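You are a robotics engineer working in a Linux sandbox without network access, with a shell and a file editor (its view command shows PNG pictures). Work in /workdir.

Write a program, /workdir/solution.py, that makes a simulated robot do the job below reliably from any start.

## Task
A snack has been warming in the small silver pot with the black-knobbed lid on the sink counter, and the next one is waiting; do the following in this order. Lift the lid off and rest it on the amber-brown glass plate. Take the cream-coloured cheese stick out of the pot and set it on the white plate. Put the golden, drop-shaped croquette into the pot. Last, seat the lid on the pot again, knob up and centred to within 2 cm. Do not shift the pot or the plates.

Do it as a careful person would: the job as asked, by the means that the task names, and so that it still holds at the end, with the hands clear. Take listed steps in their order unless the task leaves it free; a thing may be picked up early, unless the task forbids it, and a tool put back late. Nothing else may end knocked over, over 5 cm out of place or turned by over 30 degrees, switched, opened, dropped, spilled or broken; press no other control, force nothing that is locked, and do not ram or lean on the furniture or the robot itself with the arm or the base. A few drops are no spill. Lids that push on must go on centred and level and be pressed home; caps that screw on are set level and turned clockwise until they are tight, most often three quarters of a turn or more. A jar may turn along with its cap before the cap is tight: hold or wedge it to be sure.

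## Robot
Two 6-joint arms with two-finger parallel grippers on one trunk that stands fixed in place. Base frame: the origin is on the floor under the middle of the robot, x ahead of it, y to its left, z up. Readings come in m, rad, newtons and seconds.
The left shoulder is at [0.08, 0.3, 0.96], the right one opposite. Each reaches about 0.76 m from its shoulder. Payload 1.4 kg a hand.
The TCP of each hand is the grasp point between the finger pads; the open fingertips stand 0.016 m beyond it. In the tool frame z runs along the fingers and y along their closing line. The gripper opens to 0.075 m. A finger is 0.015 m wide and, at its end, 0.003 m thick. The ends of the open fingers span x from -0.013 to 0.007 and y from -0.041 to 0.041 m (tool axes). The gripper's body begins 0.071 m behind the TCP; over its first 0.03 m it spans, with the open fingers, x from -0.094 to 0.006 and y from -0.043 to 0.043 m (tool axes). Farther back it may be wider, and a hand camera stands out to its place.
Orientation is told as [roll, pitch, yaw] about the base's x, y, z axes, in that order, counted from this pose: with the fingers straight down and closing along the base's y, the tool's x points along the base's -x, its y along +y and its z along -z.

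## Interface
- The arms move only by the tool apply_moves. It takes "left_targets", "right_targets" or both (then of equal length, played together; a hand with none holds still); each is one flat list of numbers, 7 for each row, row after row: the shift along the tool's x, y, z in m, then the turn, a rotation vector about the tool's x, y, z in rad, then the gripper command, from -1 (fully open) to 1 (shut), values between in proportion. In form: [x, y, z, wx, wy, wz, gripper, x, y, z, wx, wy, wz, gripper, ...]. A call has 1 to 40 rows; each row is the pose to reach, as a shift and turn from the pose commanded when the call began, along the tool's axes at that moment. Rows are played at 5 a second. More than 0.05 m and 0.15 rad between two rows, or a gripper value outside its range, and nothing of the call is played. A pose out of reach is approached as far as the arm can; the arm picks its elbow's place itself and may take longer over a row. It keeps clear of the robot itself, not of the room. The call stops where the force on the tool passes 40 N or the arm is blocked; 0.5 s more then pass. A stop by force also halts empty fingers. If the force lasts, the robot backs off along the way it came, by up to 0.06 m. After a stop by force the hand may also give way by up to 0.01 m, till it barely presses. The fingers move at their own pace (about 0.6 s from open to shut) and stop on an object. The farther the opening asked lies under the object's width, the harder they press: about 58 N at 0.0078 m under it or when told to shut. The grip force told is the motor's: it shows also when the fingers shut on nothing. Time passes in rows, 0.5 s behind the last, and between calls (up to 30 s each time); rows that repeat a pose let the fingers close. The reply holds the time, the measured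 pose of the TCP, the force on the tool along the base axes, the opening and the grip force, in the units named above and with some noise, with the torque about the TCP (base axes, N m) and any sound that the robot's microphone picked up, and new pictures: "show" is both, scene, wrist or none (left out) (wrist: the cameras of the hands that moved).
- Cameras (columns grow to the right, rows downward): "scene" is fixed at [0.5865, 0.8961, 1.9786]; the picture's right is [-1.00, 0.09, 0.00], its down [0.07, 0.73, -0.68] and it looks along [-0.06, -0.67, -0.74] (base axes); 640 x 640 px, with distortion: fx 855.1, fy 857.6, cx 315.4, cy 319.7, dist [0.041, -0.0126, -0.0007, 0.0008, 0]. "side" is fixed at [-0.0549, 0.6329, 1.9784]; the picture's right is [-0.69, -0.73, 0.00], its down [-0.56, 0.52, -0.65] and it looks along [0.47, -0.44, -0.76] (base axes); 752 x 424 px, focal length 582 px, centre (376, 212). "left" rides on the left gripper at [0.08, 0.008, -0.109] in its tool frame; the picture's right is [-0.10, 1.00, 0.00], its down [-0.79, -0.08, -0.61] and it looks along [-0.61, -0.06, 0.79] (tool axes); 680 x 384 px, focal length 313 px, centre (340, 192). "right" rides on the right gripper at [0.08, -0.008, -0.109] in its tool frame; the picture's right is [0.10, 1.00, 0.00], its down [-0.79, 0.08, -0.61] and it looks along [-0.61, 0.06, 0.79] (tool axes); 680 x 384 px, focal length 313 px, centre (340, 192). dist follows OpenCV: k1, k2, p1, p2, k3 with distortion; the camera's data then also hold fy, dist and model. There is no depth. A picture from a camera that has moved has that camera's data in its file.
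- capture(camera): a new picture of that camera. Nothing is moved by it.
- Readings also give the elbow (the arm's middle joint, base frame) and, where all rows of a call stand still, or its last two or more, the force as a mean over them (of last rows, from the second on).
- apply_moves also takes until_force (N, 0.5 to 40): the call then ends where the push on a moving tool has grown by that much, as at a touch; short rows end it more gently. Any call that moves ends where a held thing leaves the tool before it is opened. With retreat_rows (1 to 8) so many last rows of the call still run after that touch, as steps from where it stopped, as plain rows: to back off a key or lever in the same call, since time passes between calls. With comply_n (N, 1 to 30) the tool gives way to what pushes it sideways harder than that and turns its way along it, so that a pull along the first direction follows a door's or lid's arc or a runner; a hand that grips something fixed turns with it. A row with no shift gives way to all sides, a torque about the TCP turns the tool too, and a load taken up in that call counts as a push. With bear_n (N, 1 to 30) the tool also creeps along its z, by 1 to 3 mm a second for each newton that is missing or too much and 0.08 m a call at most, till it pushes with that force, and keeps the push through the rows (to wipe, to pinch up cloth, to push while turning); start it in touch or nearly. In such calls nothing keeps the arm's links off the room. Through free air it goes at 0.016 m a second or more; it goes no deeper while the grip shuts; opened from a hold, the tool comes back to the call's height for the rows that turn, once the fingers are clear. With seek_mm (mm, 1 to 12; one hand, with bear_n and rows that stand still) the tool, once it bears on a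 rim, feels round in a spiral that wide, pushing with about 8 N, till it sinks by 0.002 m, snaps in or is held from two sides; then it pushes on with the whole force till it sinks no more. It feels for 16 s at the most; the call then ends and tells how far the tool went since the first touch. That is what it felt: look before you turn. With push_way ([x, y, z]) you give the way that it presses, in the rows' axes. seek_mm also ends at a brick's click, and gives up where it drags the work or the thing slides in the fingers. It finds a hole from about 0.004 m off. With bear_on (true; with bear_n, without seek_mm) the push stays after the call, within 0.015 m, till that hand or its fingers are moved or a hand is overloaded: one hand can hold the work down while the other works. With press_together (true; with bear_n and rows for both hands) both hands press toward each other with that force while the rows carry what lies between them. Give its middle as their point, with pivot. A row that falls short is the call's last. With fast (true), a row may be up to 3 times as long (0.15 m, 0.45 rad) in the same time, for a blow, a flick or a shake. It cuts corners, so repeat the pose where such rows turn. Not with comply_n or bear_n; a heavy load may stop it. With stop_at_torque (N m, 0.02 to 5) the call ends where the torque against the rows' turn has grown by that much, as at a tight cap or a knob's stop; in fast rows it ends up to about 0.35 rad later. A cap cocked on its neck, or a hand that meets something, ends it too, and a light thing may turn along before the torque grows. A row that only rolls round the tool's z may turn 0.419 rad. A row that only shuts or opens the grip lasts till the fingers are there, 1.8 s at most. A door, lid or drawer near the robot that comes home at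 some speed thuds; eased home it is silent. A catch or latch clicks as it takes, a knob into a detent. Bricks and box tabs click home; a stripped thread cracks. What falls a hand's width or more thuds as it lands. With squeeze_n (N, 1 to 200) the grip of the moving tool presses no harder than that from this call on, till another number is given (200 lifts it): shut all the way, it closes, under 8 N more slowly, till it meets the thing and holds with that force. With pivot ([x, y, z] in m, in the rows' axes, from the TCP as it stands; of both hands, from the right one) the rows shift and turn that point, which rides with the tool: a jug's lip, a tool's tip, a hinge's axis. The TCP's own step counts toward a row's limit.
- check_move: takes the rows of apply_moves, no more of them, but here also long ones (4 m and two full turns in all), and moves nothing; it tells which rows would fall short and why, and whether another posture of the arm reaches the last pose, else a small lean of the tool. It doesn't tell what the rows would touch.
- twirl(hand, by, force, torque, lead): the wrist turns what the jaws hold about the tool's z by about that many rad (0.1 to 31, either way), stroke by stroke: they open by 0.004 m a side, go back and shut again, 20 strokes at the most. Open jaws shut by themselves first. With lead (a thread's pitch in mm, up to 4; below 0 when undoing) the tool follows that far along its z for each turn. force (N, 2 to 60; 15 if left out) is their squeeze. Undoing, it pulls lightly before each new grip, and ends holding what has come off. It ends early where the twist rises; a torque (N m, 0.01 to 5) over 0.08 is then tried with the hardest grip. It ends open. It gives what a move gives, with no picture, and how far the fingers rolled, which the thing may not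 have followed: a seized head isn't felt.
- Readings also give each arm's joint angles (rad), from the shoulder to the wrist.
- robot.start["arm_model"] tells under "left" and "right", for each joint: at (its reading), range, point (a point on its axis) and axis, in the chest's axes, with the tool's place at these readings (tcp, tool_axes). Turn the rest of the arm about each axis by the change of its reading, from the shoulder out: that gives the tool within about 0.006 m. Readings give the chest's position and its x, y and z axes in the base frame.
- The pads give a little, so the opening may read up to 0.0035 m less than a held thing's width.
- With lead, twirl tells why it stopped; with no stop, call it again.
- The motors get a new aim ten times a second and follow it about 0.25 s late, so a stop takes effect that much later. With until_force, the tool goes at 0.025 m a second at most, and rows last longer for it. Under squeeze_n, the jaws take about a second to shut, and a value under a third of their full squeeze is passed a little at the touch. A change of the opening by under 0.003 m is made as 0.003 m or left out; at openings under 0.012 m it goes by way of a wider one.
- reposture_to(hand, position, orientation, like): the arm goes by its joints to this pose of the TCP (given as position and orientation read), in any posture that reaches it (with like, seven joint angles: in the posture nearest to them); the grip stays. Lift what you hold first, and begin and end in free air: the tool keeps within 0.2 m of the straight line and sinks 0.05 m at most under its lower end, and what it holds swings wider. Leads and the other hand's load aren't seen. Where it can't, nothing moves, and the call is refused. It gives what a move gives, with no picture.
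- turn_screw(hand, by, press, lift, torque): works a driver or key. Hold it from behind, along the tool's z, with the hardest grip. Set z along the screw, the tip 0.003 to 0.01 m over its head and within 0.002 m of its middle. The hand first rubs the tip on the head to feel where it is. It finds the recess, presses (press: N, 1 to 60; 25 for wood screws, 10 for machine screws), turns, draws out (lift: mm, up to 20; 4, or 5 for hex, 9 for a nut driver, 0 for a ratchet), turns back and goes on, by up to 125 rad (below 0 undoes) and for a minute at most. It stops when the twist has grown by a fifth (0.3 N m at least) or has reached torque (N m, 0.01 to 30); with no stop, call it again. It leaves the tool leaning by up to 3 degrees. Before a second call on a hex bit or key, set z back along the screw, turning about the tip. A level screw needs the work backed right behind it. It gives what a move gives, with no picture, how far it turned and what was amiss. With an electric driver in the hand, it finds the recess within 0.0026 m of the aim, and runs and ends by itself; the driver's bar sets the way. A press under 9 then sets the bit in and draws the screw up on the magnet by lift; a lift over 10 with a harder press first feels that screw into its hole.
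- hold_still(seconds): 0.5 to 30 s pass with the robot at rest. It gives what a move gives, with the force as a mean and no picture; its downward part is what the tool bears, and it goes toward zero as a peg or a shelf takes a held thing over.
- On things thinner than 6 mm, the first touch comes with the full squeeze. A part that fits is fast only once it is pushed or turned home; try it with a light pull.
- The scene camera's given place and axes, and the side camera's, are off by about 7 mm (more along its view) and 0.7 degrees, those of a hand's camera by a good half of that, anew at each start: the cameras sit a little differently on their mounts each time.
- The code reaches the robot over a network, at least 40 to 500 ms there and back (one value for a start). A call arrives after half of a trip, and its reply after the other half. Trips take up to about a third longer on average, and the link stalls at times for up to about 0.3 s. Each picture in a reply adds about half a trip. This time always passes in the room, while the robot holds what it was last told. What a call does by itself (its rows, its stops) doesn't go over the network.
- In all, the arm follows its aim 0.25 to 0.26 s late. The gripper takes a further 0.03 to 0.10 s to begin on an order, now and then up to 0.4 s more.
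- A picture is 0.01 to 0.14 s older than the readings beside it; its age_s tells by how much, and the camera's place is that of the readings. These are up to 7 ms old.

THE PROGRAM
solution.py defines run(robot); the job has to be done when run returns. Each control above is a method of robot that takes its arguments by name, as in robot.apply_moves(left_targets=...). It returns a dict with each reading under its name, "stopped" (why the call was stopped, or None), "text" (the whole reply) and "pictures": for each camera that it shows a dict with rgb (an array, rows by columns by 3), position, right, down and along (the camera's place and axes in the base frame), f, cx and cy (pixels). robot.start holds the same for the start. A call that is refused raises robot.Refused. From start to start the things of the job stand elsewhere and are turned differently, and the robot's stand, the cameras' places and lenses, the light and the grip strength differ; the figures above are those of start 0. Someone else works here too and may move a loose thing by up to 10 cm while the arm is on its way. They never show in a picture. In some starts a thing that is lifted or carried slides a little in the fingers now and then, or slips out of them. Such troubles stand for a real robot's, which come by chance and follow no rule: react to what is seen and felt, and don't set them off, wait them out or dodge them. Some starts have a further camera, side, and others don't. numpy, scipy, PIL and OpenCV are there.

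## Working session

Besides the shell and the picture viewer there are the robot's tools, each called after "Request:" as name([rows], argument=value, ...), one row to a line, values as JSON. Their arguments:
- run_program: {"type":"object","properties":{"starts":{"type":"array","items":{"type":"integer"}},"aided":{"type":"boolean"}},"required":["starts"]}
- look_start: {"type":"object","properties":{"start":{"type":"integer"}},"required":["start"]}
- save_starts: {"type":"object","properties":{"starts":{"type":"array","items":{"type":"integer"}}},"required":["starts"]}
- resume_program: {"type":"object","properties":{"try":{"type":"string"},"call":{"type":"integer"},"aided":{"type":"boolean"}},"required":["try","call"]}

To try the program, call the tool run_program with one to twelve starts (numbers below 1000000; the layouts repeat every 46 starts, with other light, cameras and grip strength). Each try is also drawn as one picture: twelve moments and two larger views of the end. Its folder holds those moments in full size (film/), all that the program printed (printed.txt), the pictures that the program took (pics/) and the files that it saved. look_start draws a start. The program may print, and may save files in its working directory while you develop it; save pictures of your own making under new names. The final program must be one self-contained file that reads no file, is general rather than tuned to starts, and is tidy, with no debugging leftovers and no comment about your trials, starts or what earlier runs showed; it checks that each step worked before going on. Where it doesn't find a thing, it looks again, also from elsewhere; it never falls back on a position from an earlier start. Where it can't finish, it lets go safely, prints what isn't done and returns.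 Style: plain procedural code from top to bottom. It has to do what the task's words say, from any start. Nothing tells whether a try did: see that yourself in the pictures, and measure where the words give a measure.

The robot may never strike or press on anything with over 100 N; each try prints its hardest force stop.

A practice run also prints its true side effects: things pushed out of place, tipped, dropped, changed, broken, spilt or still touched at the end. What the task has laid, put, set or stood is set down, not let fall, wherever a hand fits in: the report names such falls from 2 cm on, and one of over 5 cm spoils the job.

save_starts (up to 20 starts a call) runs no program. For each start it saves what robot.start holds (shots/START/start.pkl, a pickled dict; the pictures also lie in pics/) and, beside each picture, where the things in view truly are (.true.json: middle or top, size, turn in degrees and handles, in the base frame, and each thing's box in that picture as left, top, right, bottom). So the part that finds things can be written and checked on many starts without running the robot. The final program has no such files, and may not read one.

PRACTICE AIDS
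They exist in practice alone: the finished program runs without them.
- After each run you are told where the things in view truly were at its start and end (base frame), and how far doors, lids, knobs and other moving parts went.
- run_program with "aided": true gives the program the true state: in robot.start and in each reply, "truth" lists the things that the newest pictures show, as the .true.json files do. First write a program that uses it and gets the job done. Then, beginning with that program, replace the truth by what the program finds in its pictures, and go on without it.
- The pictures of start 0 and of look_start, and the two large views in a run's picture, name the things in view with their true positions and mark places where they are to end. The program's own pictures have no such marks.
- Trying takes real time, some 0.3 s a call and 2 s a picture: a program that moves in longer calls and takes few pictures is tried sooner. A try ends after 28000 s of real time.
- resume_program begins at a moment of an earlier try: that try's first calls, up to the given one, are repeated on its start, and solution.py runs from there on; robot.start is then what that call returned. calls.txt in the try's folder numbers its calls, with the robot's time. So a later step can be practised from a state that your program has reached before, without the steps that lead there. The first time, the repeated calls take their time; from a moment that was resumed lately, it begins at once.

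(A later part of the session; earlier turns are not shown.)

```bash
cd /workdir && cat src/30_vision.py
```

```text
# ------------------------------------------------------------------------------------------------ vision

# Scores of a fit from which it is taken as certain, as good enough to act on, and as worth following up.
SURE, GOOD, LIKELY = 0.55, 0.43, 0.3


def new_view(picture):
    """A picture with its camera; `free` is zero where something is known to stand in the way."""
    rgb = cv2.GaussianBlur(np.float32(picture["rgb"]), (0, 0), 0.7) + 6
    image = np.log(rgb) @ CHANNELS
    image[..., 0] -= np.percentile(image[..., 0], 70)
    image[..., 1:] -= np.percentile(image[image[..., 0] > -0.3, 1:], 25, axis=0)
    return Record(rgb=rgb, image=image, free=np.ones(rgb.shape[:2], np.float32),
                  origin=np.array(picture["position"], float),
                  axes=Rotation.from_matrix([picture["right"], picture["down"], picture["along"]]).as_matrix(),
                  focal=np.array([picture["f"], picture.get("fy", picture["f"])]),
                  middle=np.array([picture["cx"], picture["cy"]]) - 0.5,
                  distortion=picture.get("dist"))


def project(view, points):
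    local = (points - view.origin) @ view.axes.T
    depth = np.maximum(local[..., 2], 0.01)
    x, y = local[..., 0] / depth, local[..., 1] / depth
    if view.distortion is not None:
        k1, k2, p1, p2, k3 = view.distortion
        square = np.minimum(x * x + y * y, 1)
        gain = 1 + square * (k1 + square * (k2 + square * k3))
        x, y = (x * gain + 2 * p1 * x * y + p2 * (square + 2 * x * x),
                y * gain + 2 * p2 * x * y + p1 * (square + 2 * y * y))
    return np.stack([x, y], -1) * view.focal + view.middle


def sample(image, pixels):
    return cv2.remap(image, np.float32(pixels), None, cv2.INTER_LINEAR, borderMode=cv2.BORDER_CONSTANT)


def silhouette(view, clouds):
    """The pixels covered by convex clouds of points."""
    covered = np.zeros(view.free.shape, np.uint8)
    for cloud in clouds:
        cv2.fillConvexPoly(covered, cv2.convexHull(np.int32(project(view, cloud).round())), 1)
    return covered


def without(view, covered, border=2):
    """The view with these pixels left out."""
    covered = cv2.dilate(covered, np.ones((2 * border + 1,) * 2, np.uint8))
    return Record(**{**vars(view), "free": view.free * (covered == 0)})


def outline(view, piece, centre, axes):
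    """Evenly spaced points of a part's outline, relative to the centre, and their normals in the picture."""
    cloud = piece.cloud @ axes.T
    pixels = project(view, centre + cloud)
    hull = cv2.convexHull(np.float32(pixels), returnPoints=False)[:, 0]
    after = np.append(hull[1:], hull[0])
    sides = pixels[after] - pixels[hull]
    spans = length(sides) + 1e-9
    ends = np.cumsum(spans)
    stops = (np.arange(piece.samples) + 0.5) / piece.samples * ends[-1]
    side = np.searchsorted(ends, stops)
    back = ((ends[side] - stops) / spans[side])[:, None]
    points = back * cloud[hull[side]] + (1 - back) * cloud[after[side]]
    counted = (points @ axes[:, 2] > piece.band[0]) & (points @ axes[:, 2] < piece.band[1])
    return points[counted], (sides[:, ::-1] * [1, -1] / spans[:, None])[side[counted]]


def outlines(view, parts, centre, axes):
    """Each part that shows in this pose, with its outline."""
    for piece in parts:
        if piece.facing is not None:
            normal = axes @ piece.facing
            if normal[2] < 0.65 or normal @ unit(view.origin - centre - axes @ piece.cloud[0]) < 0.1:
                continue
        points, normals = outline(view, piece, centre, axes)
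        if len(points):
            yield piece, points, normals


def colour_match(values, colour):
    low, high = np.float32(COLOURS[colour])
    return np.exp(-length((values - np.clip(values, low, high)) / np.float32([0.25, 0.07, 0.07])) ** 2)


def colour_share(view, colour, rings):
    """For each outline in the picture, the share of its inside that has the colour."""
    if colour is None:
        return 1.0
    middle = rings.mean(1, keepdims=True)
    pixels = middle + (rings - middle) * np.resize([0.8, 0.6, 0.35], rings.shape[1])[:, None]
    match, free = colour_match(sample(view.image, pixels), colour), sample(view.free, pixels)
    return (match * free).sum(1) / np.maximum(free.sum(1), 0.2 * free.shape[1])


def colour_patches(view, colour, radius, reach):
    """For each pixel, how clearly a patch of this colour and about this radius lies within reach of it."""
    if colour is None:
        return np.zeros_like(view.free)
    match = colour_match(view.image, colour) * view.free
    inner, outer = (cv2.blur(match, (int(span * radius) | 1,) * 2) for span in (1.4, 6))
    return cv2.dilate(inner - 0.7 * outer, np.ones((int(2 * reach) | 1,) * 2, np.uint8))


def edge_field(view, contrast, blur):
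    """Smoothed directions of the picture's edges; with ANY_EDGE their angles are doubled to drop the sign."""
    across, down = (cv2.Sobel(view.image, cv2.CV_32F, *order) / 8 for order in ((1, 0), (0, 1)))
    free = view.free[..., None]
    if contrast == ANY_EDGE:
        weights = np.float32([1, 2, 2])
        terms = (across ** 2 - down ** 2, 2 * across * down, across ** 2 + down ** 2)
        tensor = cv2.GaussianBlur(np.dstack([term @ weights for term in terms]), (0, 0), 0.8)
        tensor = cv2.GaussianBlur(tensor / (tensor[..., 2:] + 0.03 ** 2) * free, (0, 0), blur)
        return np.float32(tensor[..., :2] / (tensor[..., 2:] + 0.35 / blur))
    weights = np.float32(contrast)
    slope = cv2.GaussianBlur(np.dstack([across @ weights, down @ weights]) * free, (0, 0), blur)
    return np.float32(-slope / np.hypot(length(slope), 0.1 / blur)[..., None])


def rough_scores(view, fields, parts, centre, axes, shifts, turns):
    """How well the shape matches when it is shifted and turned a little in each of many ways."""
    agreement, count, tint = np.zeros(len(shifts)), 1e-9, 1.0
    for piece, points, normals in outlines(view, parts, centre, axes):
        pixels = project(view, centre + shifts[:, None] + points @ turns.transpose(0, 2, 1))
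        if piece.contrast == ANY_EDGE:
            normals = np.column_stack([normals[:, 0] ** 2 - normals[:, 1] ** 2, 2 * normals.prod(1)])
        agreement += (sample(fields[piece.contrast], pixels) * normals).sum((1, 2))
        count += 0.7 * sample(view.free, pixels).sum(1) + 0.3 * len(points)
        tint *= colour_share(view, piece.colour, pixels[:, ::2])
    return agreement / count * tint


def scan(view, fields, parts, near, spread, ways, radius, step):
    """Rough matches, best first, at the likeliest spots within a horizontal and a vertical spread around a place."""
    cell = 16 * step
    rows, columns = view.free.shape
    u, v, distance = combinations(np.arange(0, columns + cell / 2, cell), np.arange(-cell, rows + cell / 2, cell),
                                  length(near - view.origin) * 1.06 ** np.arange(-16, 17))
    rays = np.column_stack([(np.column_stack([u, v]) - view.middle) / view.focal, np.ones(len(u))])
    anchors = view.origin + distance[:, None] * unit(rays @ view.axes)
    offsets = np.column_stack(combinations(*[np.arange(-7.5, 8) * step] * 2)) / view.focal @ view.axes[:2]

    def within(points, margin):
        away = points - near
        return (length(away[:, :2]) < spread[0] + margin) & (abs(away[:, 2]) < spread[1] + margin)

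    anchors, most = anchors[within(anchors, 0.7 * distance * cell / view.focal[0])], 2400 // int(len(ways) ** 1.25)
    if len(anchors) > most:
        u, v = np.int32(np.clip(project(view, anchors), 0, (columns - 1, rows - 1))).T
        promise = colour_patches(view, parts[-1].colour, radius, radius + cell / 2)[v, u]
        anchors = anchors[np.argsort(0.1 * length((anchors - near) / np.repeat(spread, (2, 1))) - promise)[:most]]
    matches = []
    for anchor in anchors:
        depth = (anchor - view.origin) @ view.axes[2]
        shifts = depth * offsets[within(anchor + depth * offsets, 0.02 * depth)]
        for axes in ways if len(shifts) else ():
            scores = rough_scores(view, fields, parts, anchor, axes, shifts, np.eye(3)[None])
            matches.append(Record(score=scores.max(), centre=anchor + shifts[scores.argmax()], axes=axes))
    return sorted(matches, key=lambda match: -match.score)


def home_in(view, fields, parts, match, size, slack):
    """Improve a rough match by drawing ever closer variations of its place and stance."""
    sight = match.centre - view.origin
    shifts = frame_on(unit(sight)).T * [[0.12 * size], [0.12 * size], [0.06 * length(sight)]]
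    turns = (match.axes * slack).T
    random = np.random.default_rng(0)
    mean, covariance, centre, axes = np.zeros(6), np.eye(6), match.centre, match.axes
    for _ in range(6):
        drawn = random.multivariate_normal(mean, covariance, 300)
        change = drawn - mean
        scores = rough_scores(view, fields, parts, centre, axes, change[:, :3] @ shifts, turn(change[:, 3:] @ turns))
        best = drawn[np.argsort(-scores * np.exp(-0.02 * length(drawn[:, 3:]) ** 2))[:20]]
        mean, covariance = best[:8].mean(0), np.cov(best.T) + 0.1 * covariance
        centre, axes = match.centre + mean[:3] @ shifts, turn(mean[3:] @ turns) @ match.axes
    return centre, axes


def nearest_edges(view, pixels, normals, contrast, reach):
    """For each point of an outline: the offset of the best edge along its normal, and that edge's quality."""
    steps = np.arange(-np.ceil(reach) - 2, np.ceil(reach) + 3)
    lines = pixels[:, None] + steps[:, None] * normals[:, None]
    tangents = (normals[:, ::-1] * [1, -1])[:, None]
    strips = np.array([sample(view.rgb, lines + shift * tangents) for shift in (-1.5, 0, 1.5)])
    before, middle, after = strips / (strips.mean((0, 2))[:, None] + 1) @ CHANNELS
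    values = (before + middle + after) / 3
    across, along = (values[:, :-2] - values[:, 2:]) / 2, (before - after)[:, 2:-2] / 3
    if contrast == ANY_EDGE:
        across, along = length(across * [1, 1.5, 1.5]), length(along * [1, 1.5, 1.5])
    else:
        across, along = np.maximum(across @ contrast, 0), along @ contrast
    free = sample(view.free, lines) > 0.99
    free = free[:, :-4] & free[:, 4:]
    inner, strength, outer, steps = across[:, :-2], across[:, 1:-1], across[:, 2:], steps[2:-2]
    power = strength ** 2
    quality = power / (power + 0.03 ** 2) * power / (power + 2 * along ** 2 + 1e-9)
    quality *= (strength >= inner) & (strength > outer) & free
    best = np.arange(len(pixels)), np.argmax(quality * strength ** 0.3 * np.exp(-(steps / reach) ** 2), 1)
    fraction = np.clip(0.5 * (inner - outer) / np.minimum(inner - 2 * strength + outer, -1e-6), -0.5, 0.5)
    return (steps + fraction)[best], quality[best], free[:, len(steps) // 2]


def fit(view, parts, centre, axes, expected, reaches):
    """Pull the shape's outline onto the picture's edges; the score tells how much of it is borne out."""
    stiffness = expected.give ** -2.0
    for reach in reaches:
        traced, tint = [], 1.0
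        for piece, points, normals in outlines(view, parts, centre, axes):
            pixels = project(view, centre + points)
            traced.append((points, normals, pixels, *nearest_edges(view, pixels, normals, piece.contrast, reach)))
            tint *= np.mean(colour_share(view, piece.colour, pixels[None]))
        if not traced:
            return Record(centre=centre, axes=axes, expected=expected, shown=0.0, score=0.0)
        points, normals, pixels, offsets, quality, visible = map(np.concatenate, zip(*traced))
        slopes = np.column_stack([((project(view, centre + points + 1e-4 * motion) - pixels) * normals).sum(1) / 1e-4
                                  for motion in (*np.eye(3), *np.cross(axes.T[:, None], points))])
        pull = stiffness * np.append(expected.centre - centre, turn_vector(axes.T @ expected.axes))
        change = np.zeros(6)
        for scale in np.maximum(reach / np.array([1, 2, 3]), 0.6):
            weighted = slopes.T * quality / (1 + ((offsets - slopes @ change) / scale) ** 2) ** 2
            change = np.linalg.solve(weighted @ slopes + np.diag(stiffness), weighted @ offsets + pull)
        centre, axes = centre + change[:3], axes @ turn(change[3:])
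    borne_out = quality * visible * np.exp(-((offsets - slopes @ change) / 1.3) ** 2)
    return Record(centre=centre, axes=axes, expected=expected, shown=visible.mean(),
                  score=tint * borne_out.mean() / max(visible.mean(), 0.35))


def best_of(fits):
    return max(fits, key=lambda found: found.score)


def find(view, parts, near, spread, ways, slack):
    """The best fit of a shape around a place, turned by about the slack at most from one of the given ways."""
    size, distance = max(abs(piece.cloud[:, :2]).max() for piece in parts), length(near - view.origin)
    radius = size / distance * view.focal[0]
    step = float(np.clip(radius / 20, 1.5 if len(ways) < 5 else max(1.5, radius / 8), 5))
    fields = {contrast: edge_field(view, contrast, step) for contrast in {piece.contrast for piece in parts}}
    give = np.append(np.repeat(spread, (2, 1)) / 6, slack / 2)
    reaches, tried = (step + 1.5, 3, 2, 1.5), []
    best = fit(view, parts, near, ways[0], Record(centre=near, axes=ways[0], give=give), reaches)
    for match in [best, *scan(view, fields, parts, near, spread, ways, radius, step)]:
        pixel = project(view, match.centre)
        if sum(length(pixel - other) < 4 * step for other in tried) < 3:
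            tried.append(pixel)
            best = best_of([best, fit(view, parts, *home_in(view, fields, parts, match, size, slack),
                                      Record(centre=near, axes=match.axes, give=give), reaches)])
        if len(tried) >= (7 if best.score > SURE else 20) + len(ways) // 2:
            break
    for shift in np.random.default_rng(0).normal(size=(16, 3)) * [0.04 * size, 0.04 * size, 0.03 * distance]:
        centre = best.centre + frame_on(unit(best.centre - view.origin)) @ shift
        best = best_of([best, fit(view, parts, centre, best.axes, best.expected, reaches)])
    return best
```

```bash
cd /workdir && cat src/40_arms.py src/50_planning.py
```

```text
# -------------------------------------------------------------------------------------------------- arms

OPEN, GRASP_ROOM, RELEASE_ROOM = 0.075, 0.015, 0.01
# The point of the tool that is brought to the middle of what it grips.
PINCH = np.array([-0.001, 0.0, 0.006])
RESTING_PLACE, RESTING_PITCH = np.array([0.2, 0.0, 0.14]), 0.55
FINGERS_DOWN = np.diag([-1.0, 1.0, -1.0])
SHOULDER_OFFSET, UPPER_ARM, FOREARM, WRIST_LINK, ELBOW_OFFSET = 0.02, 0.264, 0.2523, 0.0738, 0.2401
WRIST_TO_TCP = np.array([0.0438, 0.0, 0.1666])
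LONGEST_SPAN = 0.511
LEAD_LIMITS = (-0.008, -0.008, -0.008), (0.008, 0.008, 0.018)
# The hand truly stands turned against its readings by a small twist about this point of the tool.
TWIST_PIVOT = np.array([0.066, 0.0, -0.11])
# Along a finger: the tool's z, the x of its back and its thickness. Its front lies at x = 6.
FINGER = np.array([(-60, -58, 27), (-35, -40, 18), (-9, -25, 7.7), (8, -13, 4.3), (16.8, -5, 2.7)])


def hand_axes(heading, pitch):
    """Tool axes with the fingers swung forward from straight down by the pitch, closing horizontally."""
    return turn(np.multiply.outer(heading, UP)) @ turn(np.multiply.outer(pitch, [0, -1, 0])) @ FINGERS_DOWN


def twisted(position, axes, twist):
    turned = axes @ turn(twist)
    return position + (axes - turned) @ TWIST_PIVOT, turned


def true_pose(arm):
    return twisted(*arm.reading, arm.twist)


def bearing(arm, point):
    return np.arctan2(point[1] - arm.base[1], point[0] - arm.base[0])


def take_readings(arm, reply):
    arm.reading = (np.array(reply[arm.side + "_position"], float),
                   Rotation.from_euler("xyz", reply[arm.side + "_orientation"]).as_matrix() @ FINGERS_DOWN)
    arm.gap = reply[arm.side + "_finger_gap"]


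def new_arm(start, side):
    arm = Record(side=side, base=np.array([0.06, 0.3 if side == "left" else -0.3, 0.96]), opening=OPEN, load=None,
                 twist=np.zeros(3), twist_doubt=np.diag(np.radians([2.5, 3.5, 3.5]) ** 2), mounts=[], parked=False)
    take_readings(arm, start)
    position, axes = arm.command = arm.goal = arm.reading
    view = new_view(start["pictures"][side])
    arm.lens_origin, arm.lens_axes = (view.origin - position) @ axes, view.axes @ axes
    return arm


def spare_reach(arm, positions, axes):
    """How much farther the arm could stretch in each pose; negative where it cannot take the pose."""
    positions, axes = twisted(positions, axes, -arm.twist)
    wrist = positions - axes @ WRIST_TO_TCP - arm.base
    outward, fingers = unit(wrist * [1, 1, 0]), axes[..., 2]
    pitch = np.arctan2((fingers * outward).sum(-1), -fingers[..., 2])
    ahead = length(wrist[..., :2]) - SHOULDER_OFFSET - WRIST_LINK * np.sin(pitch)
    above = wrist[..., 2] + WRIST_LINK * np.cos(pitch)
    span = np.hypot(ahead, above)
    elbow = np.arccos(np.clip((span ** 2 - UPPER_ARM ** 2 - FOREARM ** 2) / (2 * UPPER_ARM * FOREARM), -1, 1))
    shoulder = np.arctan2(ahead, above) - np.arctan2(FOREARM * np.sin(elbow), UPPER_ARM + FOREARM * np.cos(elbow))
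    wrist_bend = np.pi - pitch - shoulder - elbow - ELBOW_OFFSET
    wrist_swing = (fingers * np.cross(UP, outward)).sum(-1)
    roll = angle_between(-np.cos(pitch)[..., None] * outward - np.sin(pitch)[..., None] * UP, axes[..., 0])
    allowed = (elbow < 2.7) & (shoulder > -1.4) & (abs(wrist_bend) < 1.48) & (abs(wrist_swing) < 0.9) & (roll < 1.98)
    return np.where(allowed, LONGEST_SPAN - span, -1.0)


def leaned_into_reach(arm, positions, axes):
    """The same tool axes, swung outward just as far as each position needs."""
    hinges = np.cross(unit((positions - arm.base) * [1, 1, 0]), UP)
    leaned, pending = axes.copy(), np.arange(len(axes))
    for angle in np.radians(np.arange(0, 60)):
        trial = turn(angle * hinges[pending]) @ axes[pending]
        reached = spare_reach(arm, positions[pending], trial) > 0.003
        leaned[pending[reached]] = trial[reached]
        pending = pending[~reached]
        if not len(pending):
            break
    return leaned


def play(job, arm, positions, axes, **options):
    """Send one row for each pose. Raises RuntimeError if the move is cut short."""
    for first in range(0, len(positions), 40):
        origin, frame = arm.command
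        places, turns = positions[first:first + 40], axes[first:first + 40]
        rows = np.column_stack([(places - origin) @ frame, turn_vector(frame.T @ turns),
                                np.full(len(places), 1 - 2 * arm.opening / OPEN)])
        reply = job.robot.apply_moves(**{arm.side + "_targets": rows.ravel().tolist()}, **options)
        take_readings(arm, reply)
        arm.command = places[-1], turns[-1]
        if reply["stopped"] or "out of reach" in reply["text"]:
            arm.command = arm.goal = arm.reading
            if not reply["stopped"]:  # a stop makes the measured pose the commanded one; here it has to be asked for
                job.robot.reposture_to(hand=arm.side, position=reply[arm.side + "_position"],
                                       orientation=reply[arm.side + "_orientation"],
                                       like=reply[arm.side + "_joint angles"])
            raise RuntimeError(reply["stopped"] or f"a pose was out of the {arm.side} hand's reach")


def follow(job, arm, positions, axes, pace):
    """Move smoothly through true poses, by at most `pace` a row."""
    positions, axes = twisted(np.array(positions), np.array(axes), -arm.twist)
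    arm.goal, arm.parked = (positions[-1], axes[-1]), False
    positions, turns = np.vstack([arm.command[0], positions]), Rotation.from_matrix([arm.command[1], *axes])
    legs = np.maximum(length(np.diff(positions, axis=0)) / pace, (turns[:-1].inv() * turns[1:]).magnitude() / 0.11)
    marks = np.append(0, np.cumsum(legs + 1e-6))
    share = np.linspace(0, 1, int(1.5 * marks[-1]) + 3)[1:]
    stops = np.minimum(share ** 2 * (3 - 2 * share), 1) * marks[-1]
    play(job, arm, np.column_stack([np.interp(stops, marks, values) for values in positions.T]),
         Slerp(marks, turns)(stops).as_matrix())


def settle(job, arm, position, tolerance=0.002):
    """The soft joints stick short of their command: lead it on in small pulses until the hand is at the position."""
    axes = arm.goal[1]
    goal = position - (true_pose(arm)[0] - arm.reading[0])
    arm.goal, lead = (goal, axes), arm.command[0] - goal
    for _ in range(7):
        miss = goal - arm.reading[0]
        last, lead = lead, np.clip(lead + 0.85 * miss, *LEAD_LIMITS)
        if length((lead - last) * [1, 1, 0.8]) < 0.85 * tolerance:
            return
        play(job, arm, goal + np.outer([1, 1, 0.5], lead), np.array([axes] * 3))


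def set_opening(job, arm, opening, rows=3, **options):
    arm.opening = opening
    play(job, arm, np.array([arm.command[0]] * rows), np.array([arm.command[1]] * rows), **options)


# ---------------------------------------------------------------------------------------------- planning

COST_LIMIT = 45.0


def distance_to(thing, points):
    local = (points - thing.centre) @ thing.axes
    height, radius = 1000 * local[..., 2] + 150.5, 1000 * np.hypot(local[..., 0], local[..., 1])
    return thing.distances[np.int32(np.clip(height, 0, 299)), np.int32(np.minimum(radius, 199))]


def distance_to_handles(pot, points):
    beyond = abs(abs((points - pot.centre) @ turn(pot.heading * UP)) - HANDLE_MIDDLE) - HANDLE_HALF_SIZE
    return length(np.maximum(beyond, 0))


def finger_edges(gap, heights):
    """Points on the three long edges of each finger, in the tool's frame."""
    back, thickness = (np.interp(heights, FINGER[:, 0], FINGER[:, column]) for column in (1, 2))
    front, inside = np.full(len(heights), 6), np.full(len(heights), 500 * gap)
    edges = np.vstack([np.column_stack([x, y, heights])
                       for x, y in ((front, inside), (front, inside + thickness), (back, inside))]) / 1000
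    return [edges, edges * [1, -1, 1]]


def hand_spheres(arm, gap):
    """Centres and radii of spheres that stand for the fingers, the hand's front, and the camera on its stalk."""
    camera = arm.lens_origin - 0.006 * arm.lens_axes[2]
    groups = [(np.vstack(finger_edges(gap, np.linspace(-60, 16.8, 14))), 0.0),
              (np.column_stack(combinations([-0.012], [-0.03, 0, 0.03], np.arange(-0.22, -0.07, 0.02))), 0.02),
              (np.linspace(camera * [0, 1, 1], camera, 6), 0.008), (camera[None], 0.018)]
    return np.vstack([centres for centres, _ in groups]), np.concatenate([[r] * len(centres) for centres, r in groups])


def clearance(job, arm, positions, axes, gaps, carried=None, cargo=np.zeros((0, 3))):
    """For each pose, the least distance from the hand and its cargo points to the counter and the things on it."""
    shut, radii = hand_spheres(arm, 0.0)
    spreads = hand_spheres(arm, 1.0)[0] - shut
    points = positions[:, None] + np.vstack([shut, cargo]) @ axes.transpose(0, 2, 1)
    points[:, :len(shut)] += np.reshape(gaps, (-1, 1, 1)) * spreads @ axes.transpose(0, 2, 1)
    points[:, :len(shut), 2] += 0.004 * (shut[:, 2] > -0.01)  # the fingertips may come close to a floor
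    room = points[..., 2] - COUNTER
    for thing in vars(job.things).values():
        if thing.centre is not None and thing is not carried and length(positions - thing.centre).min() < 0.36:
            room = np.minimum(room, distance_to(thing, points))
            if thing is job.things.pot:
                room = np.minimum(room, distance_to_handles(thing, points))
    return (room - np.append(radii, np.zeros(len(cargo)))).min(1)


def cheapest_pose(job, arm, positions, axes, gaps, costs, carried=None, limit=COST_LIMIT):
    """The pose that best combines its own cost, room to spare and an easy stretch; None if none is under the limit."""
    spare = spare_reach(arm, positions, axes)
    possible = (spare > 0) & (positions[:, 2] + axes[:, 2] @ arm.lens_origin > COUNTER + 0.015)
    costs = np.where(possible, costs + (np.maximum(0.016 - spare, 0) / 0.01) ** 2, np.inf)
    gaps, order, best = np.broadcast_to(gaps, len(costs)), np.argsort(costs), None
    for first in range(0, len(order), 200):
        batch = order[first:first + 200]
        batch = batch[costs[batch] < limit]
        if not len(batch):
            break
        room = clearance(job, arm, positions[batch], axes[batch], gaps[batch], carried)
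        totals = np.where(room > 0.002, costs[batch] + (np.maximum(0.012 - room, 0) / 0.004) ** 2, np.inf)
        if totals.min() < limit:
            limit, index = totals.min(), batch[totals.argmin()]
            best = Record(arm=arm, position=positions[index], axes=axes[index], gap=gaps[index], cost=limit)
    return best


def rolled_hands(heading, swerves, pitches, rolls):
    """Tool axes for all combinations of these angles in degrees, with a cost for the awkward ones."""
    swerves, pitches, rolls = np.radians(combinations(swerves, pitches, rolls))
    return hand_axes(heading + swerves, pitches) @ turn(np.outer(rolls, UP)), (swerves / 0.4) ** 2 + (rolls / 0.8) ** 2


def grasp_options(job, arm, thing):
    """For each pitch and each place along the thing, the best grasp that closes about across its axis."""
    axis = thing.axes[:, 2]
    for pitch in range(12, 90, 4):
        axes, costs = rolled_hands(bearing(arm, thing.centre), range(-48, 49, 6), [pitch], range(-100, 101, 5))
        closing = abs(axes[..., 1] @ thing.axes)
        across = closing[:, 2] < 0.5
        axes, costs, closing = axes[across], costs[across], closing[across]
        widths = thing.width * (0.2 + 0.8 * closing.sum(1) if thing.square else 1 + closing[:, 2])
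        costs += ((pitch - 30) / 45) ** 2 + 20 * closing[:, 2] + (widths - thing.width) / 0.008
        for grip_at, grip_cost in thing.grips.items():
            grasp = cheapest_pose(job, arm, thing.centre + grip_at * axis - axes @ PINCH, axes,
                                  np.minimum(widths + GRASP_ROOM, OPEN),
                                  costs + grip_cost + 60 * abs(grip_at) * length(axis[:2]))
            if grasp:
                yield Record(grip_at=grip_at, **vars(grasp))


def load_of(thing, position, axes, gap):
    """The thing as it lies in the frame of a tool with this pose."""
    return Record(thing=thing, centre=(thing.centre - position) @ axes, axes=axes.T @ thing.axes, gap=gap)


def load_skin(load):
    return load.centre + load.thing.skin @ load.axes.T


def spots_on(target, thing, outward):
    """Where the thing may be set down, relative to the target's centre, and the cost of each spot."""
    if not target.parts:
        return target.spots, target.spot_costs
    ring = target.leeway * level(outward + np.arange(8) * np.pi / 4)
    spots = np.vstack([np.zeros(3), ring / 2, ring]) if thing.snack else np.zeros((1, 3))
    return spots, (length(spots) / 0.028) ** 2


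def new_stopover(job, thing, taker):
    """Free spots of the counter, among the things that stand on it, from which the taker can lift the thing."""
    others = [other for other in vars(job.things).values() if other is not thing]
    feet = np.vstack([other.centre + 0.5 * other.skin for other in others + [thing]])
    border = cv2.convexHull(np.float32(feet[:, :2]))
    spots = np.column_stack(combinations(np.arange(0.2, 0.8, 0.015), np.arange(-0.3, 0.3, 0.015), [COUNTER]))
    spots = spots[[cv2.pointPolygonTest(border, (x, y), False) >= 0 for x, y, _ in spots]]
    if not len(spots):
        return None
    axes = hand_axes(bearing(taker, spots.T), np.full(len(spots), 1.1))
    cargo = (thing.skin * [1, 1, 0]) @ hand_axes(0.0, 1.1)
    room = clearance(job, taker, spots + 0.07 * UP, axes, OPEN, thing, cargo)
    beside = np.min([length((spots - other.centre)[:, :2]) - other.skin[:, 0].max() for other in others], 0)
    stretch = np.max([length(spots - arm.base) for arm in job.arms], 0)
    costs = np.where((room > 0.012) & (beside > thing.skin[:, 0].max() + 0.03), (stretch - stretch.min()) / 0.04, np.inf)
    best = np.argsort(costs)[:20]
    return Record(name="counter", parts=[], lost=False, centre=spots[best[0]], spots=spots[best] - spots[best[0]],
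                  spot_costs=costs[best], floor=[(0, 0)], brim=0.0, falls=[0])


def plan_placing(job, arm, load, target, limit=COST_LIMIT):
    """The best pose of the hand in which its load rests on the target, or hangs as near over it as the hand allows."""
    thing, outward, axis = load.thing, bearing(arm, target.centre), load.axes[:, 2]
    free, costs = rolled_hands(outward, range(-40, 41, 8), range(10, 90, 4), [-80, -40, 0, 40, 80])
    pointing = free @ axis
    squared = unit(np.where(abs(pointing[:, 2:]) > 0.7, pointing * UP, pointing * [1, 1, 0]))
    close = angle_between(pointing, squared) < 0.4
    axes = np.concatenate([free, (turn_onto(pointing, squared) @ free)[close]])
    tilts = np.degrees(angle_between(axes @ axis, UP))
    costs = np.append(costs, costs[close]) + np.interp(tilts, *np.transpose(thing.tilt_costs))
    cheap = np.argsort(costs)[:max(np.sum(costs < limit), 1)]
    distinct = cheap[np.unique(np.round(axes[cheap] / 0.04).reshape(-1, 9), axis=0, return_index=True)[1]]
    axes, costs = axes[distinct], costs[distinct]

    spots, spot_costs = spots_on(target, thing, outward)
    falls = target.falls if thing.snack else [0]
    skins = thing.skin @ load.axes.T @ axes.transpose(0, 2, 1) + spots[:, None, None]
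    floor = np.interp(1000 * np.hypot(skins[..., 0], skins[..., 1]), *np.transpose(target.floor)) / 1000
    heights = (floor - skins[..., 2]).max(-1)
    fall, spot, way = combinations(falls, range(len(spots)), range(len(axes)))
    perched = heights[spot, way] - heights[0, way]
    costs = costs[way] + spot_costs[spot] + ((fall + perched) / 0.008) ** 2
    positions = target.centre + spots[spot] + np.outer(heights[spot, way] + fall, UP) - (axes @ load.centre)[way]
    cheap = costs < limit
    return cheapest_pose(job, arm, positions[cheap], axes[way[cheap]], load.gap + RELEASE_ROOM, costs[cheap], thing, limit)


def plan_grasp(job, arms, thing, target, limits=(7, 14, COST_LIMIT)):
    """The grasp that serves best both to take the thing and to set it down on the target; None if there is none."""
    options = sorted((grasp for arm in arms for grasp in grasp_options(job, arm, thing)), key=lambda grasp: grasp.cost)
    best = None
    for limit in limits:
        for grasp in options:
            load = load_of(thing, grasp.position, grasp.axes, grasp.gap - GRASP_ROOM)
            placing = grasp.cost < limit and plan_placing(job, grasp.arm, load, target, limit - grasp.cost)
            if placing:
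                best, limit = grasp, grasp.cost + placing.cost
        if best:
            break
    return best


def nearest_arm(job, thing):
    return min(job.arms, key=lambda arm: length(thing.centre - arm.base))


def plan_route(job, thing, target):
    """Which hand takes the thing where: to the target, or to a stopover if only the other hand reaches that well."""
    giver, taker = nearest_arm(job, thing), nearest_arm(job, target)
    grasp = plan_grasp(job, job.arms, thing, target, (7, 14))
    if not grasp and giver is not taker:
        stopover = new_stopover(job, thing, taker)
        if stopover and length(stopover.centre - taker.base) < length(thing.centre - taker.base) - 0.06:
            if plan_grasp(job, [giver], thing, stopover):
                return giver, stopover
    grasp = grasp or plan_grasp(job, job.arms, thing, target, (22, COST_LIMIT))
    return grasp.arm if grasp else giver, target


def travel(job, arm, position, axes):
    """Go to a pose along a straight track, rising over whatever stands in the way of the hand or its load."""
    start, start_axes = twisted(*arm.goal, arm.twist)
    count = int(max(length(position - start) / 0.015, length(turn_vector(start_axes.T @ axes)) / 0.1)) + 2
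    line = np.linspace(start, position, count)
    turns = Slerp([0, 1], Rotation.from_matrix([start_axes, axes]))(np.linspace(0, 1, count)).as_matrix()
    index, lift = combinations(np.arange(count), np.arange(0, 0.2, 0.01))
    raised = line[index] + lift[:, None] * UP
    cargo = (arm.load.thing, load_skin(arm.load)) if arm.load else ()
    room = clearance(job, arm, raised, leaned_into_reach(arm, raised, turns[index]), max(arm.gap, arm.opening), *cargo)
    room = room.reshape(count, -1)
    wanted = np.minimum.reduce([np.full(count, 0.022), room[0, 0] - 0.003 + 0.4 * length(line - start),
                                room[-1, 0] - 0.003 + 0.4 * length(line - position)])
    lifts = ((room < wanted[:, None]) * (lift.reshape(count, -1) + 0.01)).max(1)
    lifts = (lifts - np.maximum(length((line[:, None] - line)[..., :2]) - 0.03, 0)).max(1)
    raised = line + lifts[:, None] * UP
    follow(job, arm, [*raised, position], [*leaned_into_reach(arm, raised, turns), axes], 0.025 if arm.load else 0.04)


def shift_straight(job, arm, position, axes):
    """Go slowly along a straight line, with the fingers swung outward only where the reach demands it."""
    line = np.linspace(twisted(*arm.goal, arm.twist)[0], position, 7)[1:]
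    follow(job, arm, line, [*leaned_into_reach(arm, line[:-1], np.array([axes] * 5)), axes], 0.012)


def reachable_pose(arm, position, axes):
    return position, leaned_into_reach(arm, position[None], axes[None])[0]


def withdraw(job, arm):
    """Draw the fingers back and up, along the line that leaves them the most room."""
    position, axes = true_pose(arm)
    ways = unit(np.outer([0.3, 0.7, 1.5, 4], UP) - axes[:, 2])
    lines = position + np.linspace(0.005, 0.065, 7)[:, None] * ways[:, None]
    rooms = [clearance(job, arm, line, leaned_into_reach(arm, line, np.array([axes] * 7)), arm.gap) for line in lines]
    end = lines[np.minimum(rooms, 0.015).sum(1).argmax(), -1]
    shift_straight(job, arm, *reachable_pose(arm, end + 0.01 * UP, axes))


def viewpoint(job, arm, point, distance, slope, swerve=0.0):
    """A free pose from which the hand's camera sees the point from about this distance and downward slope."""
    distances, slopes = combinations(distance + np.arange(-0.04, 0.6, 0.02), np.radians(np.arange(10, 76, 3)))
    heading = bearing(arm, point) + swerve
    lenses = point - distances[:, None] * (np.outer(np.cos(slopes), level(heading)) - np.outer(np.sin(slopes), UP))
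    axes = hand_axes(heading, np.radians(66) - slopes)
    positions = lenses - axes @ arm.lens_origin
    usable = (spare_reach(arm, positions, axes) > 0.008) & (clearance(job, arm, positions, axes, OPEN) > 0.035)
    if not usable.any():
        raise RuntimeError(f"the {arm.side} hand finds no place to look from")
    best = np.where(usable, ((distances - distance) / 0.1) ** 2 + ((slopes - slope) / 0.2) ** 2, np.inf).argmin()
    return positions[best], axes[best]


def raise_over_counter(job, arm):
    """Bring the hand up close to the body, clear of the counter's edge, and then to its resting place."""
    position = arm.reading[0]
    heading = bearing(arm, position)
    risen = arm.base + min(length((position - arm.base)[:2]), 0.3) * level(heading) + 0.09 * UP
    if position[2] < risen[2]:
        follow(job, arm, *zip(reachable_pose(arm, risen, hand_axes(heading, 0.3))), 0.04)
    follow(job, arm, [arm.base + RESTING_PLACE], [hand_axes(0.0, RESTING_PITCH)], 0.04)
    arm.parked = True


def park(job, arm):
    if not arm.parked:
        travel(job, arm, arm.base + RESTING_PLACE, hand_axes(0.0, RESTING_PITCH))
        arm.parked = True
```

```bash
cd /workdir && cat src/60_looking.py
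```

```text
# ----------------------------------------------------------------------------------------------- looking

def mount_error(arm, view):
    """Where the open fingertips appear against where they should: the camera sits off by the opposite."""
    if arm.gap > OPEN - 0.001 and sum(found.score > 0.7 for found in arm.mounts) < 3:
        tips = [part(cloud, 70, "black", DARKER, (-11.5, 99)) for cloud in finger_edges(0.076, [16.8, 8, -9, -20])]
        arm.mounts.append(find(view, tips, np.zeros(3), (0.012, 0.012), [np.eye(3)], np.full(3, 0.002)))
    best = max([0.55] + [found.score for found in arm.mounts])
    return np.median([found.centre for found in arm.mounts if found.score > best - 0.1] or [np.zeros(3)], axis=0)


def hand_view(job, arm):
    """A new picture of the hand's camera, placed where that truly is, with the fingers left out."""
    view = new_view(job.robot.capture(camera=arm.side)["pictures"][arm.side])
    axes = view.axes.T @ arm.lens_axes
    arm.reading = view.origin - axes @ arm.lens_origin, axes
    view.origin, view.axes = arm.lens_origin, arm.lens_axes
    view.origin = arm.lens_origin - mount_error(arm, view)
    fingers = finger_edges(arm.gap, np.array([17, -9])) + finger_edges(arm.gap, np.array([-9, -60]))
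    body = np.column_stack(combinations([0.006, -0.094], [-0.065, 0.065], [-0.059, -0.1]))
    view = without(view, silhouette(view, fingers + [body]))
    position, axes = true_pose(arm)
    view.origin, view.axes = position + axes @ view.origin, view.axes @ axes.T
    return view


def fixed_views(job):
    return {name: new_view(job.robot.capture(camera=name)["pictures"][name])
            for name in ("scene", "side") if name in job.robot.start["pictures"]}


def learn_twist(arm, view, found, height, earlier):
    """Refine the hand's twist by a sighting of a level thing of known height, and correct that sighting.

    An earlier sighting of the same thing from another distance has to lie on the same line.
    """
    position, axes = true_pose(arm)
    pivot = position + axes @ TWIST_PIVOT
    found.sway = np.cross(axes.T, found.centre - pivot).T
    aside = unit(np.cross(UP, found.centre - pivot))
    clues = [(found.sway[2], height - found.centre[2], 0.012 * length(found.centre - pivot)),
             (np.cross(axes.T, UP) @ aside, -found.axes[:, 2] @ aside, 0.015)]
    if earlier:
        clues.append((aside @ (found.sway - earlier.sway), aside @ (earlier.centre - found.centre), 0.002))
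    change, doubt = np.zeros(3), arm.twist_doubt + np.radians(0.15) ** 2 * np.eye(3)
    for slope, miss, noise in clues:
        variance = slope @ doubt @ slope + noise ** 2
        if (miss - slope @ change) ** 2 < 9 * variance:
            gain = doubt @ slope / variance
            change, doubt = change + gain * (miss - slope @ change), doubt - np.outer(gain, gain) * variance
    arm.twist, arm.twist_doubt, correction = arm.twist + change, doubt, turn(axes @ change)
    found.centre, found.axes = pivot + correction @ (found.centre - pivot), np.eye(3)
    view.origin, view.axes = pivot + correction @ (view.origin - pivot), view.axes @ correction.T


def note_handles(view, pot, centre):
    """Add this view's evidence on how the pot is turned: its handles are darker than what is beside them."""
    headings = np.linspace(0, np.pi, 45, endpoint=False)
    bars = np.vstack([HANDLE * [x, y, 1] for x in (1, -1) for y in (1, -1)])
    pixels = project(view, centre + bars @ turn(np.outer(-headings, UP)))
    radius = 0.009 * view.focal[0] / length(centre - view.origin)
    light = view.image[..., 0].copy()
    ridges = cv2.morphologyEx(light, cv2.MORPH_BLACKHAT, np.ones((2 * int(radius) + 1,) * 2, np.uint8))
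    pot.handle_votes = pot.handle_votes + np.minimum(sample(ridges * view.free, pixels), 0.7).mean(1)
    pot.heading = headings[pot.handle_votes.argmax()]


def past_pot_wall(view, pot):
    """The view without the pot's near wall, which hides part of what is inside."""
    wall = silhouette(view, [pot.centre + revolve([(69, 0), (70, 75)])])
    return without(view, wall & (1 - silhouette(view, [pot.centre + revolve([(66, 76), (70, 100)])])), 1)


def in_pot(job, point):
    pot = job.things.pot
    return pot.centre is not None and length((point - pot.centre)[:2]) < 0.062 and point[2] < pot.centre[2] + pot.brim


def under_lid(job, target):
    return length((job.things.lid.centre - target.centre)[:2]) < 0.09


def seek(job, view, thing, near, spread, ways):
    """The best fit of the thing around a place, allowing for what the pot hides of a snack, and the lid of the pot."""
    lid, pot = job.things.lid, job.things.pot
    if thing.snack and in_pot(job, near):
        view = past_pot_wall(view, pot)
    if thing is pot and under_lid(job, pot):
        view = without(view, silhouette(view, [lid.centre + lid.parts[0].cloud @ lid.axes.T]))
    return find(view, thing.parts, near, spread, ways, thing.slack)


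def remeasure(job, view, thing):
    """Correct the thing's pose if the view shows it close to where it is expected. Returns whether it does."""
    found = seek(job, view, thing, thing.centre, (0.025, 0.012), [thing.axes])
    if found.score < GOOD or length(found.centre - thing.centre) > 0.016:
        return False
    thing.centre, thing.axes = found.centre, found.axes if thing.grips else thing.axes
    return True


def seek_widely(job, view, thing, near, radius, depth):
    """The best fit within a radius, in all the ways in which the thing may have come to rest."""
    things, fits = job.things, []
    for ways in [thing.upright] + thing.fallen * thing.handled:
        height = COUNTER + 0.005 - (thing.skin @ ways[0][2]).min() if thing.handled else thing.height
        fits.append(find(view, thing.parts, np.append(near[:2], height), (radius, depth), ways, thing.slack))
    if things.lid.handled and length(near[:2] - things.pot.centre[:2]) < radius + 0.05:
        if thing is things.lid:
            fits.append(seek(job, view, thing, things.pot.centre + 0.075 * UP, (0.07, depth), thing.upright + thing.fallen[0]))
        if thing is things.stick:
            for ways, height in ((thing.upright, 0.0415), (thing.fallen[0], 0.02), (stances(45, 30), 0.04)):
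                fits.append(seek(job, view, thing, things.pot.centre + height * UP, (0.04, 0.01), ways))
    return best_of(fits)


def note(job, view, thing, found):
    """Take a fit as the thing's pose. Until the lid is lifted, it also tells where the pot and the stick are."""
    thing.centre, thing.axes, thing.lost = found.centre, found.axes, False
    things = job.things
    if thing is things.lid and not thing.handled:
        for hidden in (things.pot, things.stick):
            hidden.centre, hidden.lost = found.centre + (hidden.height - thing.height) * UP, False
    if thing is things.pot or thing is things.lid and not thing.handled:
        note_handles(view, things.pot, things.pot.centre)


def lookouts(job):
    """Pictures of the counter: first from the fixed cameras, then from each hand in several directions."""
    for arm in job.arms:
        park(job, arm)
    yield list(fixed_views(job).values()), 0.015
    for heading in (-0.45, 0.45, 0.0, 1.1):
        for arm in job.arms:
            if not arm.load:
                point = arm.base * [1, 1, 0] + 0.52 * level(heading * np.sign(arm.base[1])) + COUNTER * UP
                arm.opening = OPEN
                travel(job, arm, *viewpoint(job, arm, point, 0.42, 0.7))
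                view = hand_view(job, arm)
                park(job, arm)
                yield [view], 0.05


def locate(job, things):
    """Find out roughly where those of the things are whose place isn't known."""
    sought = [thing for thing in things if thing.lost]
    scores = {thing.name: LIKELY for thing in sought}
    for views, depth in lookouts(job) if sought else ():
        for thing in sought:
            for view in views:
                near, radius = (thing.centre, 0.3) if thing.handled else ((0.45, 0.0), 0.8)
                found = seek_widely(job, view, thing, near, radius, depth)
                found.score *= 0.6 ** sum(length((found.centre - place)[:2]) < 0.04 for place in thing.missed_at)
                if found.score > scores[thing.name]:
                    scores[thing.name] = found.score
                    note(job, view, thing, found)
        sought = [thing for thing in sought if scores[thing.name] < SURE]
        if not sought:
            return
    for thing in sought:
        if thing.lost:
            thing.missed_at.clear()
            raise RuntimeError(f"the {thing.name} is nowhere to be seen")


def sight(job, arm, thing, ways):
    """Measure the thing with the hand's camera: where it is expected, else farther around. Returns the view and fit."""
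    view = hand_view(job, arm)
    depth = 0.02 if thing.grips else 0.05
    found = seek(job, view, thing, thing.centre, (0.05, depth), ways)
    if found.score < SURE:
        other = seek_widely(job, view, thing, thing.centre, 0.14, depth)
        found = other if other.score > found.score + 0.05 else found
    if found.score < GOOD:
        thing.lost = True
        thing.missed_at.append(thing.centre)
        raise RuntimeError(f"the {thing.name} is not where it was expected")
    return view, found


def inspect(job, arm, thing):
    """Bring the hand's camera close to a resting thing and measure it; a plate or the pot from far and from near."""
    arm.opening, earlier = OPEN, None
    swerve = (0, 0.45, -0.45)[len(thing.missed_at) % 3]
    distances = [0.27] if thing.grips else [0.4, 0.22]
    for _ in range(4):
        expected = thing.centre
        slope = 0.85 if swerve or thing.snack and in_pot(job, expected) else 0.62
        travel(job, arm, *viewpoint(job, arm, expected + thing.skin[:, 2].mean() * UP, distances[0], slope, swerve))
        view, found = sight(job, arm, thing, [thing.axes] if thing.handled else thing.upright)
        if not thing.grips:
            learn_twist(arm, view, found, thing.height, earlier)
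        if thing.handled:
            found.centre[2] = max(found.centre[2], COUNTER - (thing.skin @ found.axes[2]).min())
        else:
            found.centre[2] = thing.height
        note(job, view, thing, found)
        earlier = found
        if length((thing.centre - expected)[:2]) < 0.05 or len(distances) > 1:
            distances.pop(0)
        if not distances:
            break
    return view


def shows_gold(view, pot):
    """The croquette is too dim inside the pot for its outline to be traced, but its colour shows."""
    opening = silhouette(view, [pot.centre + revolve([(60, 75)])]) * view.free > 0
    return opening.any() and colour_match(view.image[opening], "shaded gold").mean() > 0.01


def watch(job, arm, target, offsets, radius):
    """Where the cameras that stand still see the target, past the working hand. Each may be given a known offset."""
    views = {**fixed_views(job), **{other.side: hand_view(job, other) for other in job.arms if other is not arm}}
    position, axes = true_pose(arm)
    clouds = [hand_spheres(arm, OPEN)[0]] + ([load_skin(arm.load)] if arm.load else [])
    sightings = {}
    for name in views if offsets is None else offsets:
        view = views[name]
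        view.origin = view.origin + (0 if offsets is None else offsets[name])
        view = without(view, silhouette(view, [position + cloud @ axes.T for cloud in clouds]))
        found = seek(job, view, target, target.centre, (radius, 0.04 if offsets is None else 0.005), target.upright)
        if found.score > (SURE if offsets is None else GOOD):
            sightings[name] = found
    return sightings
```

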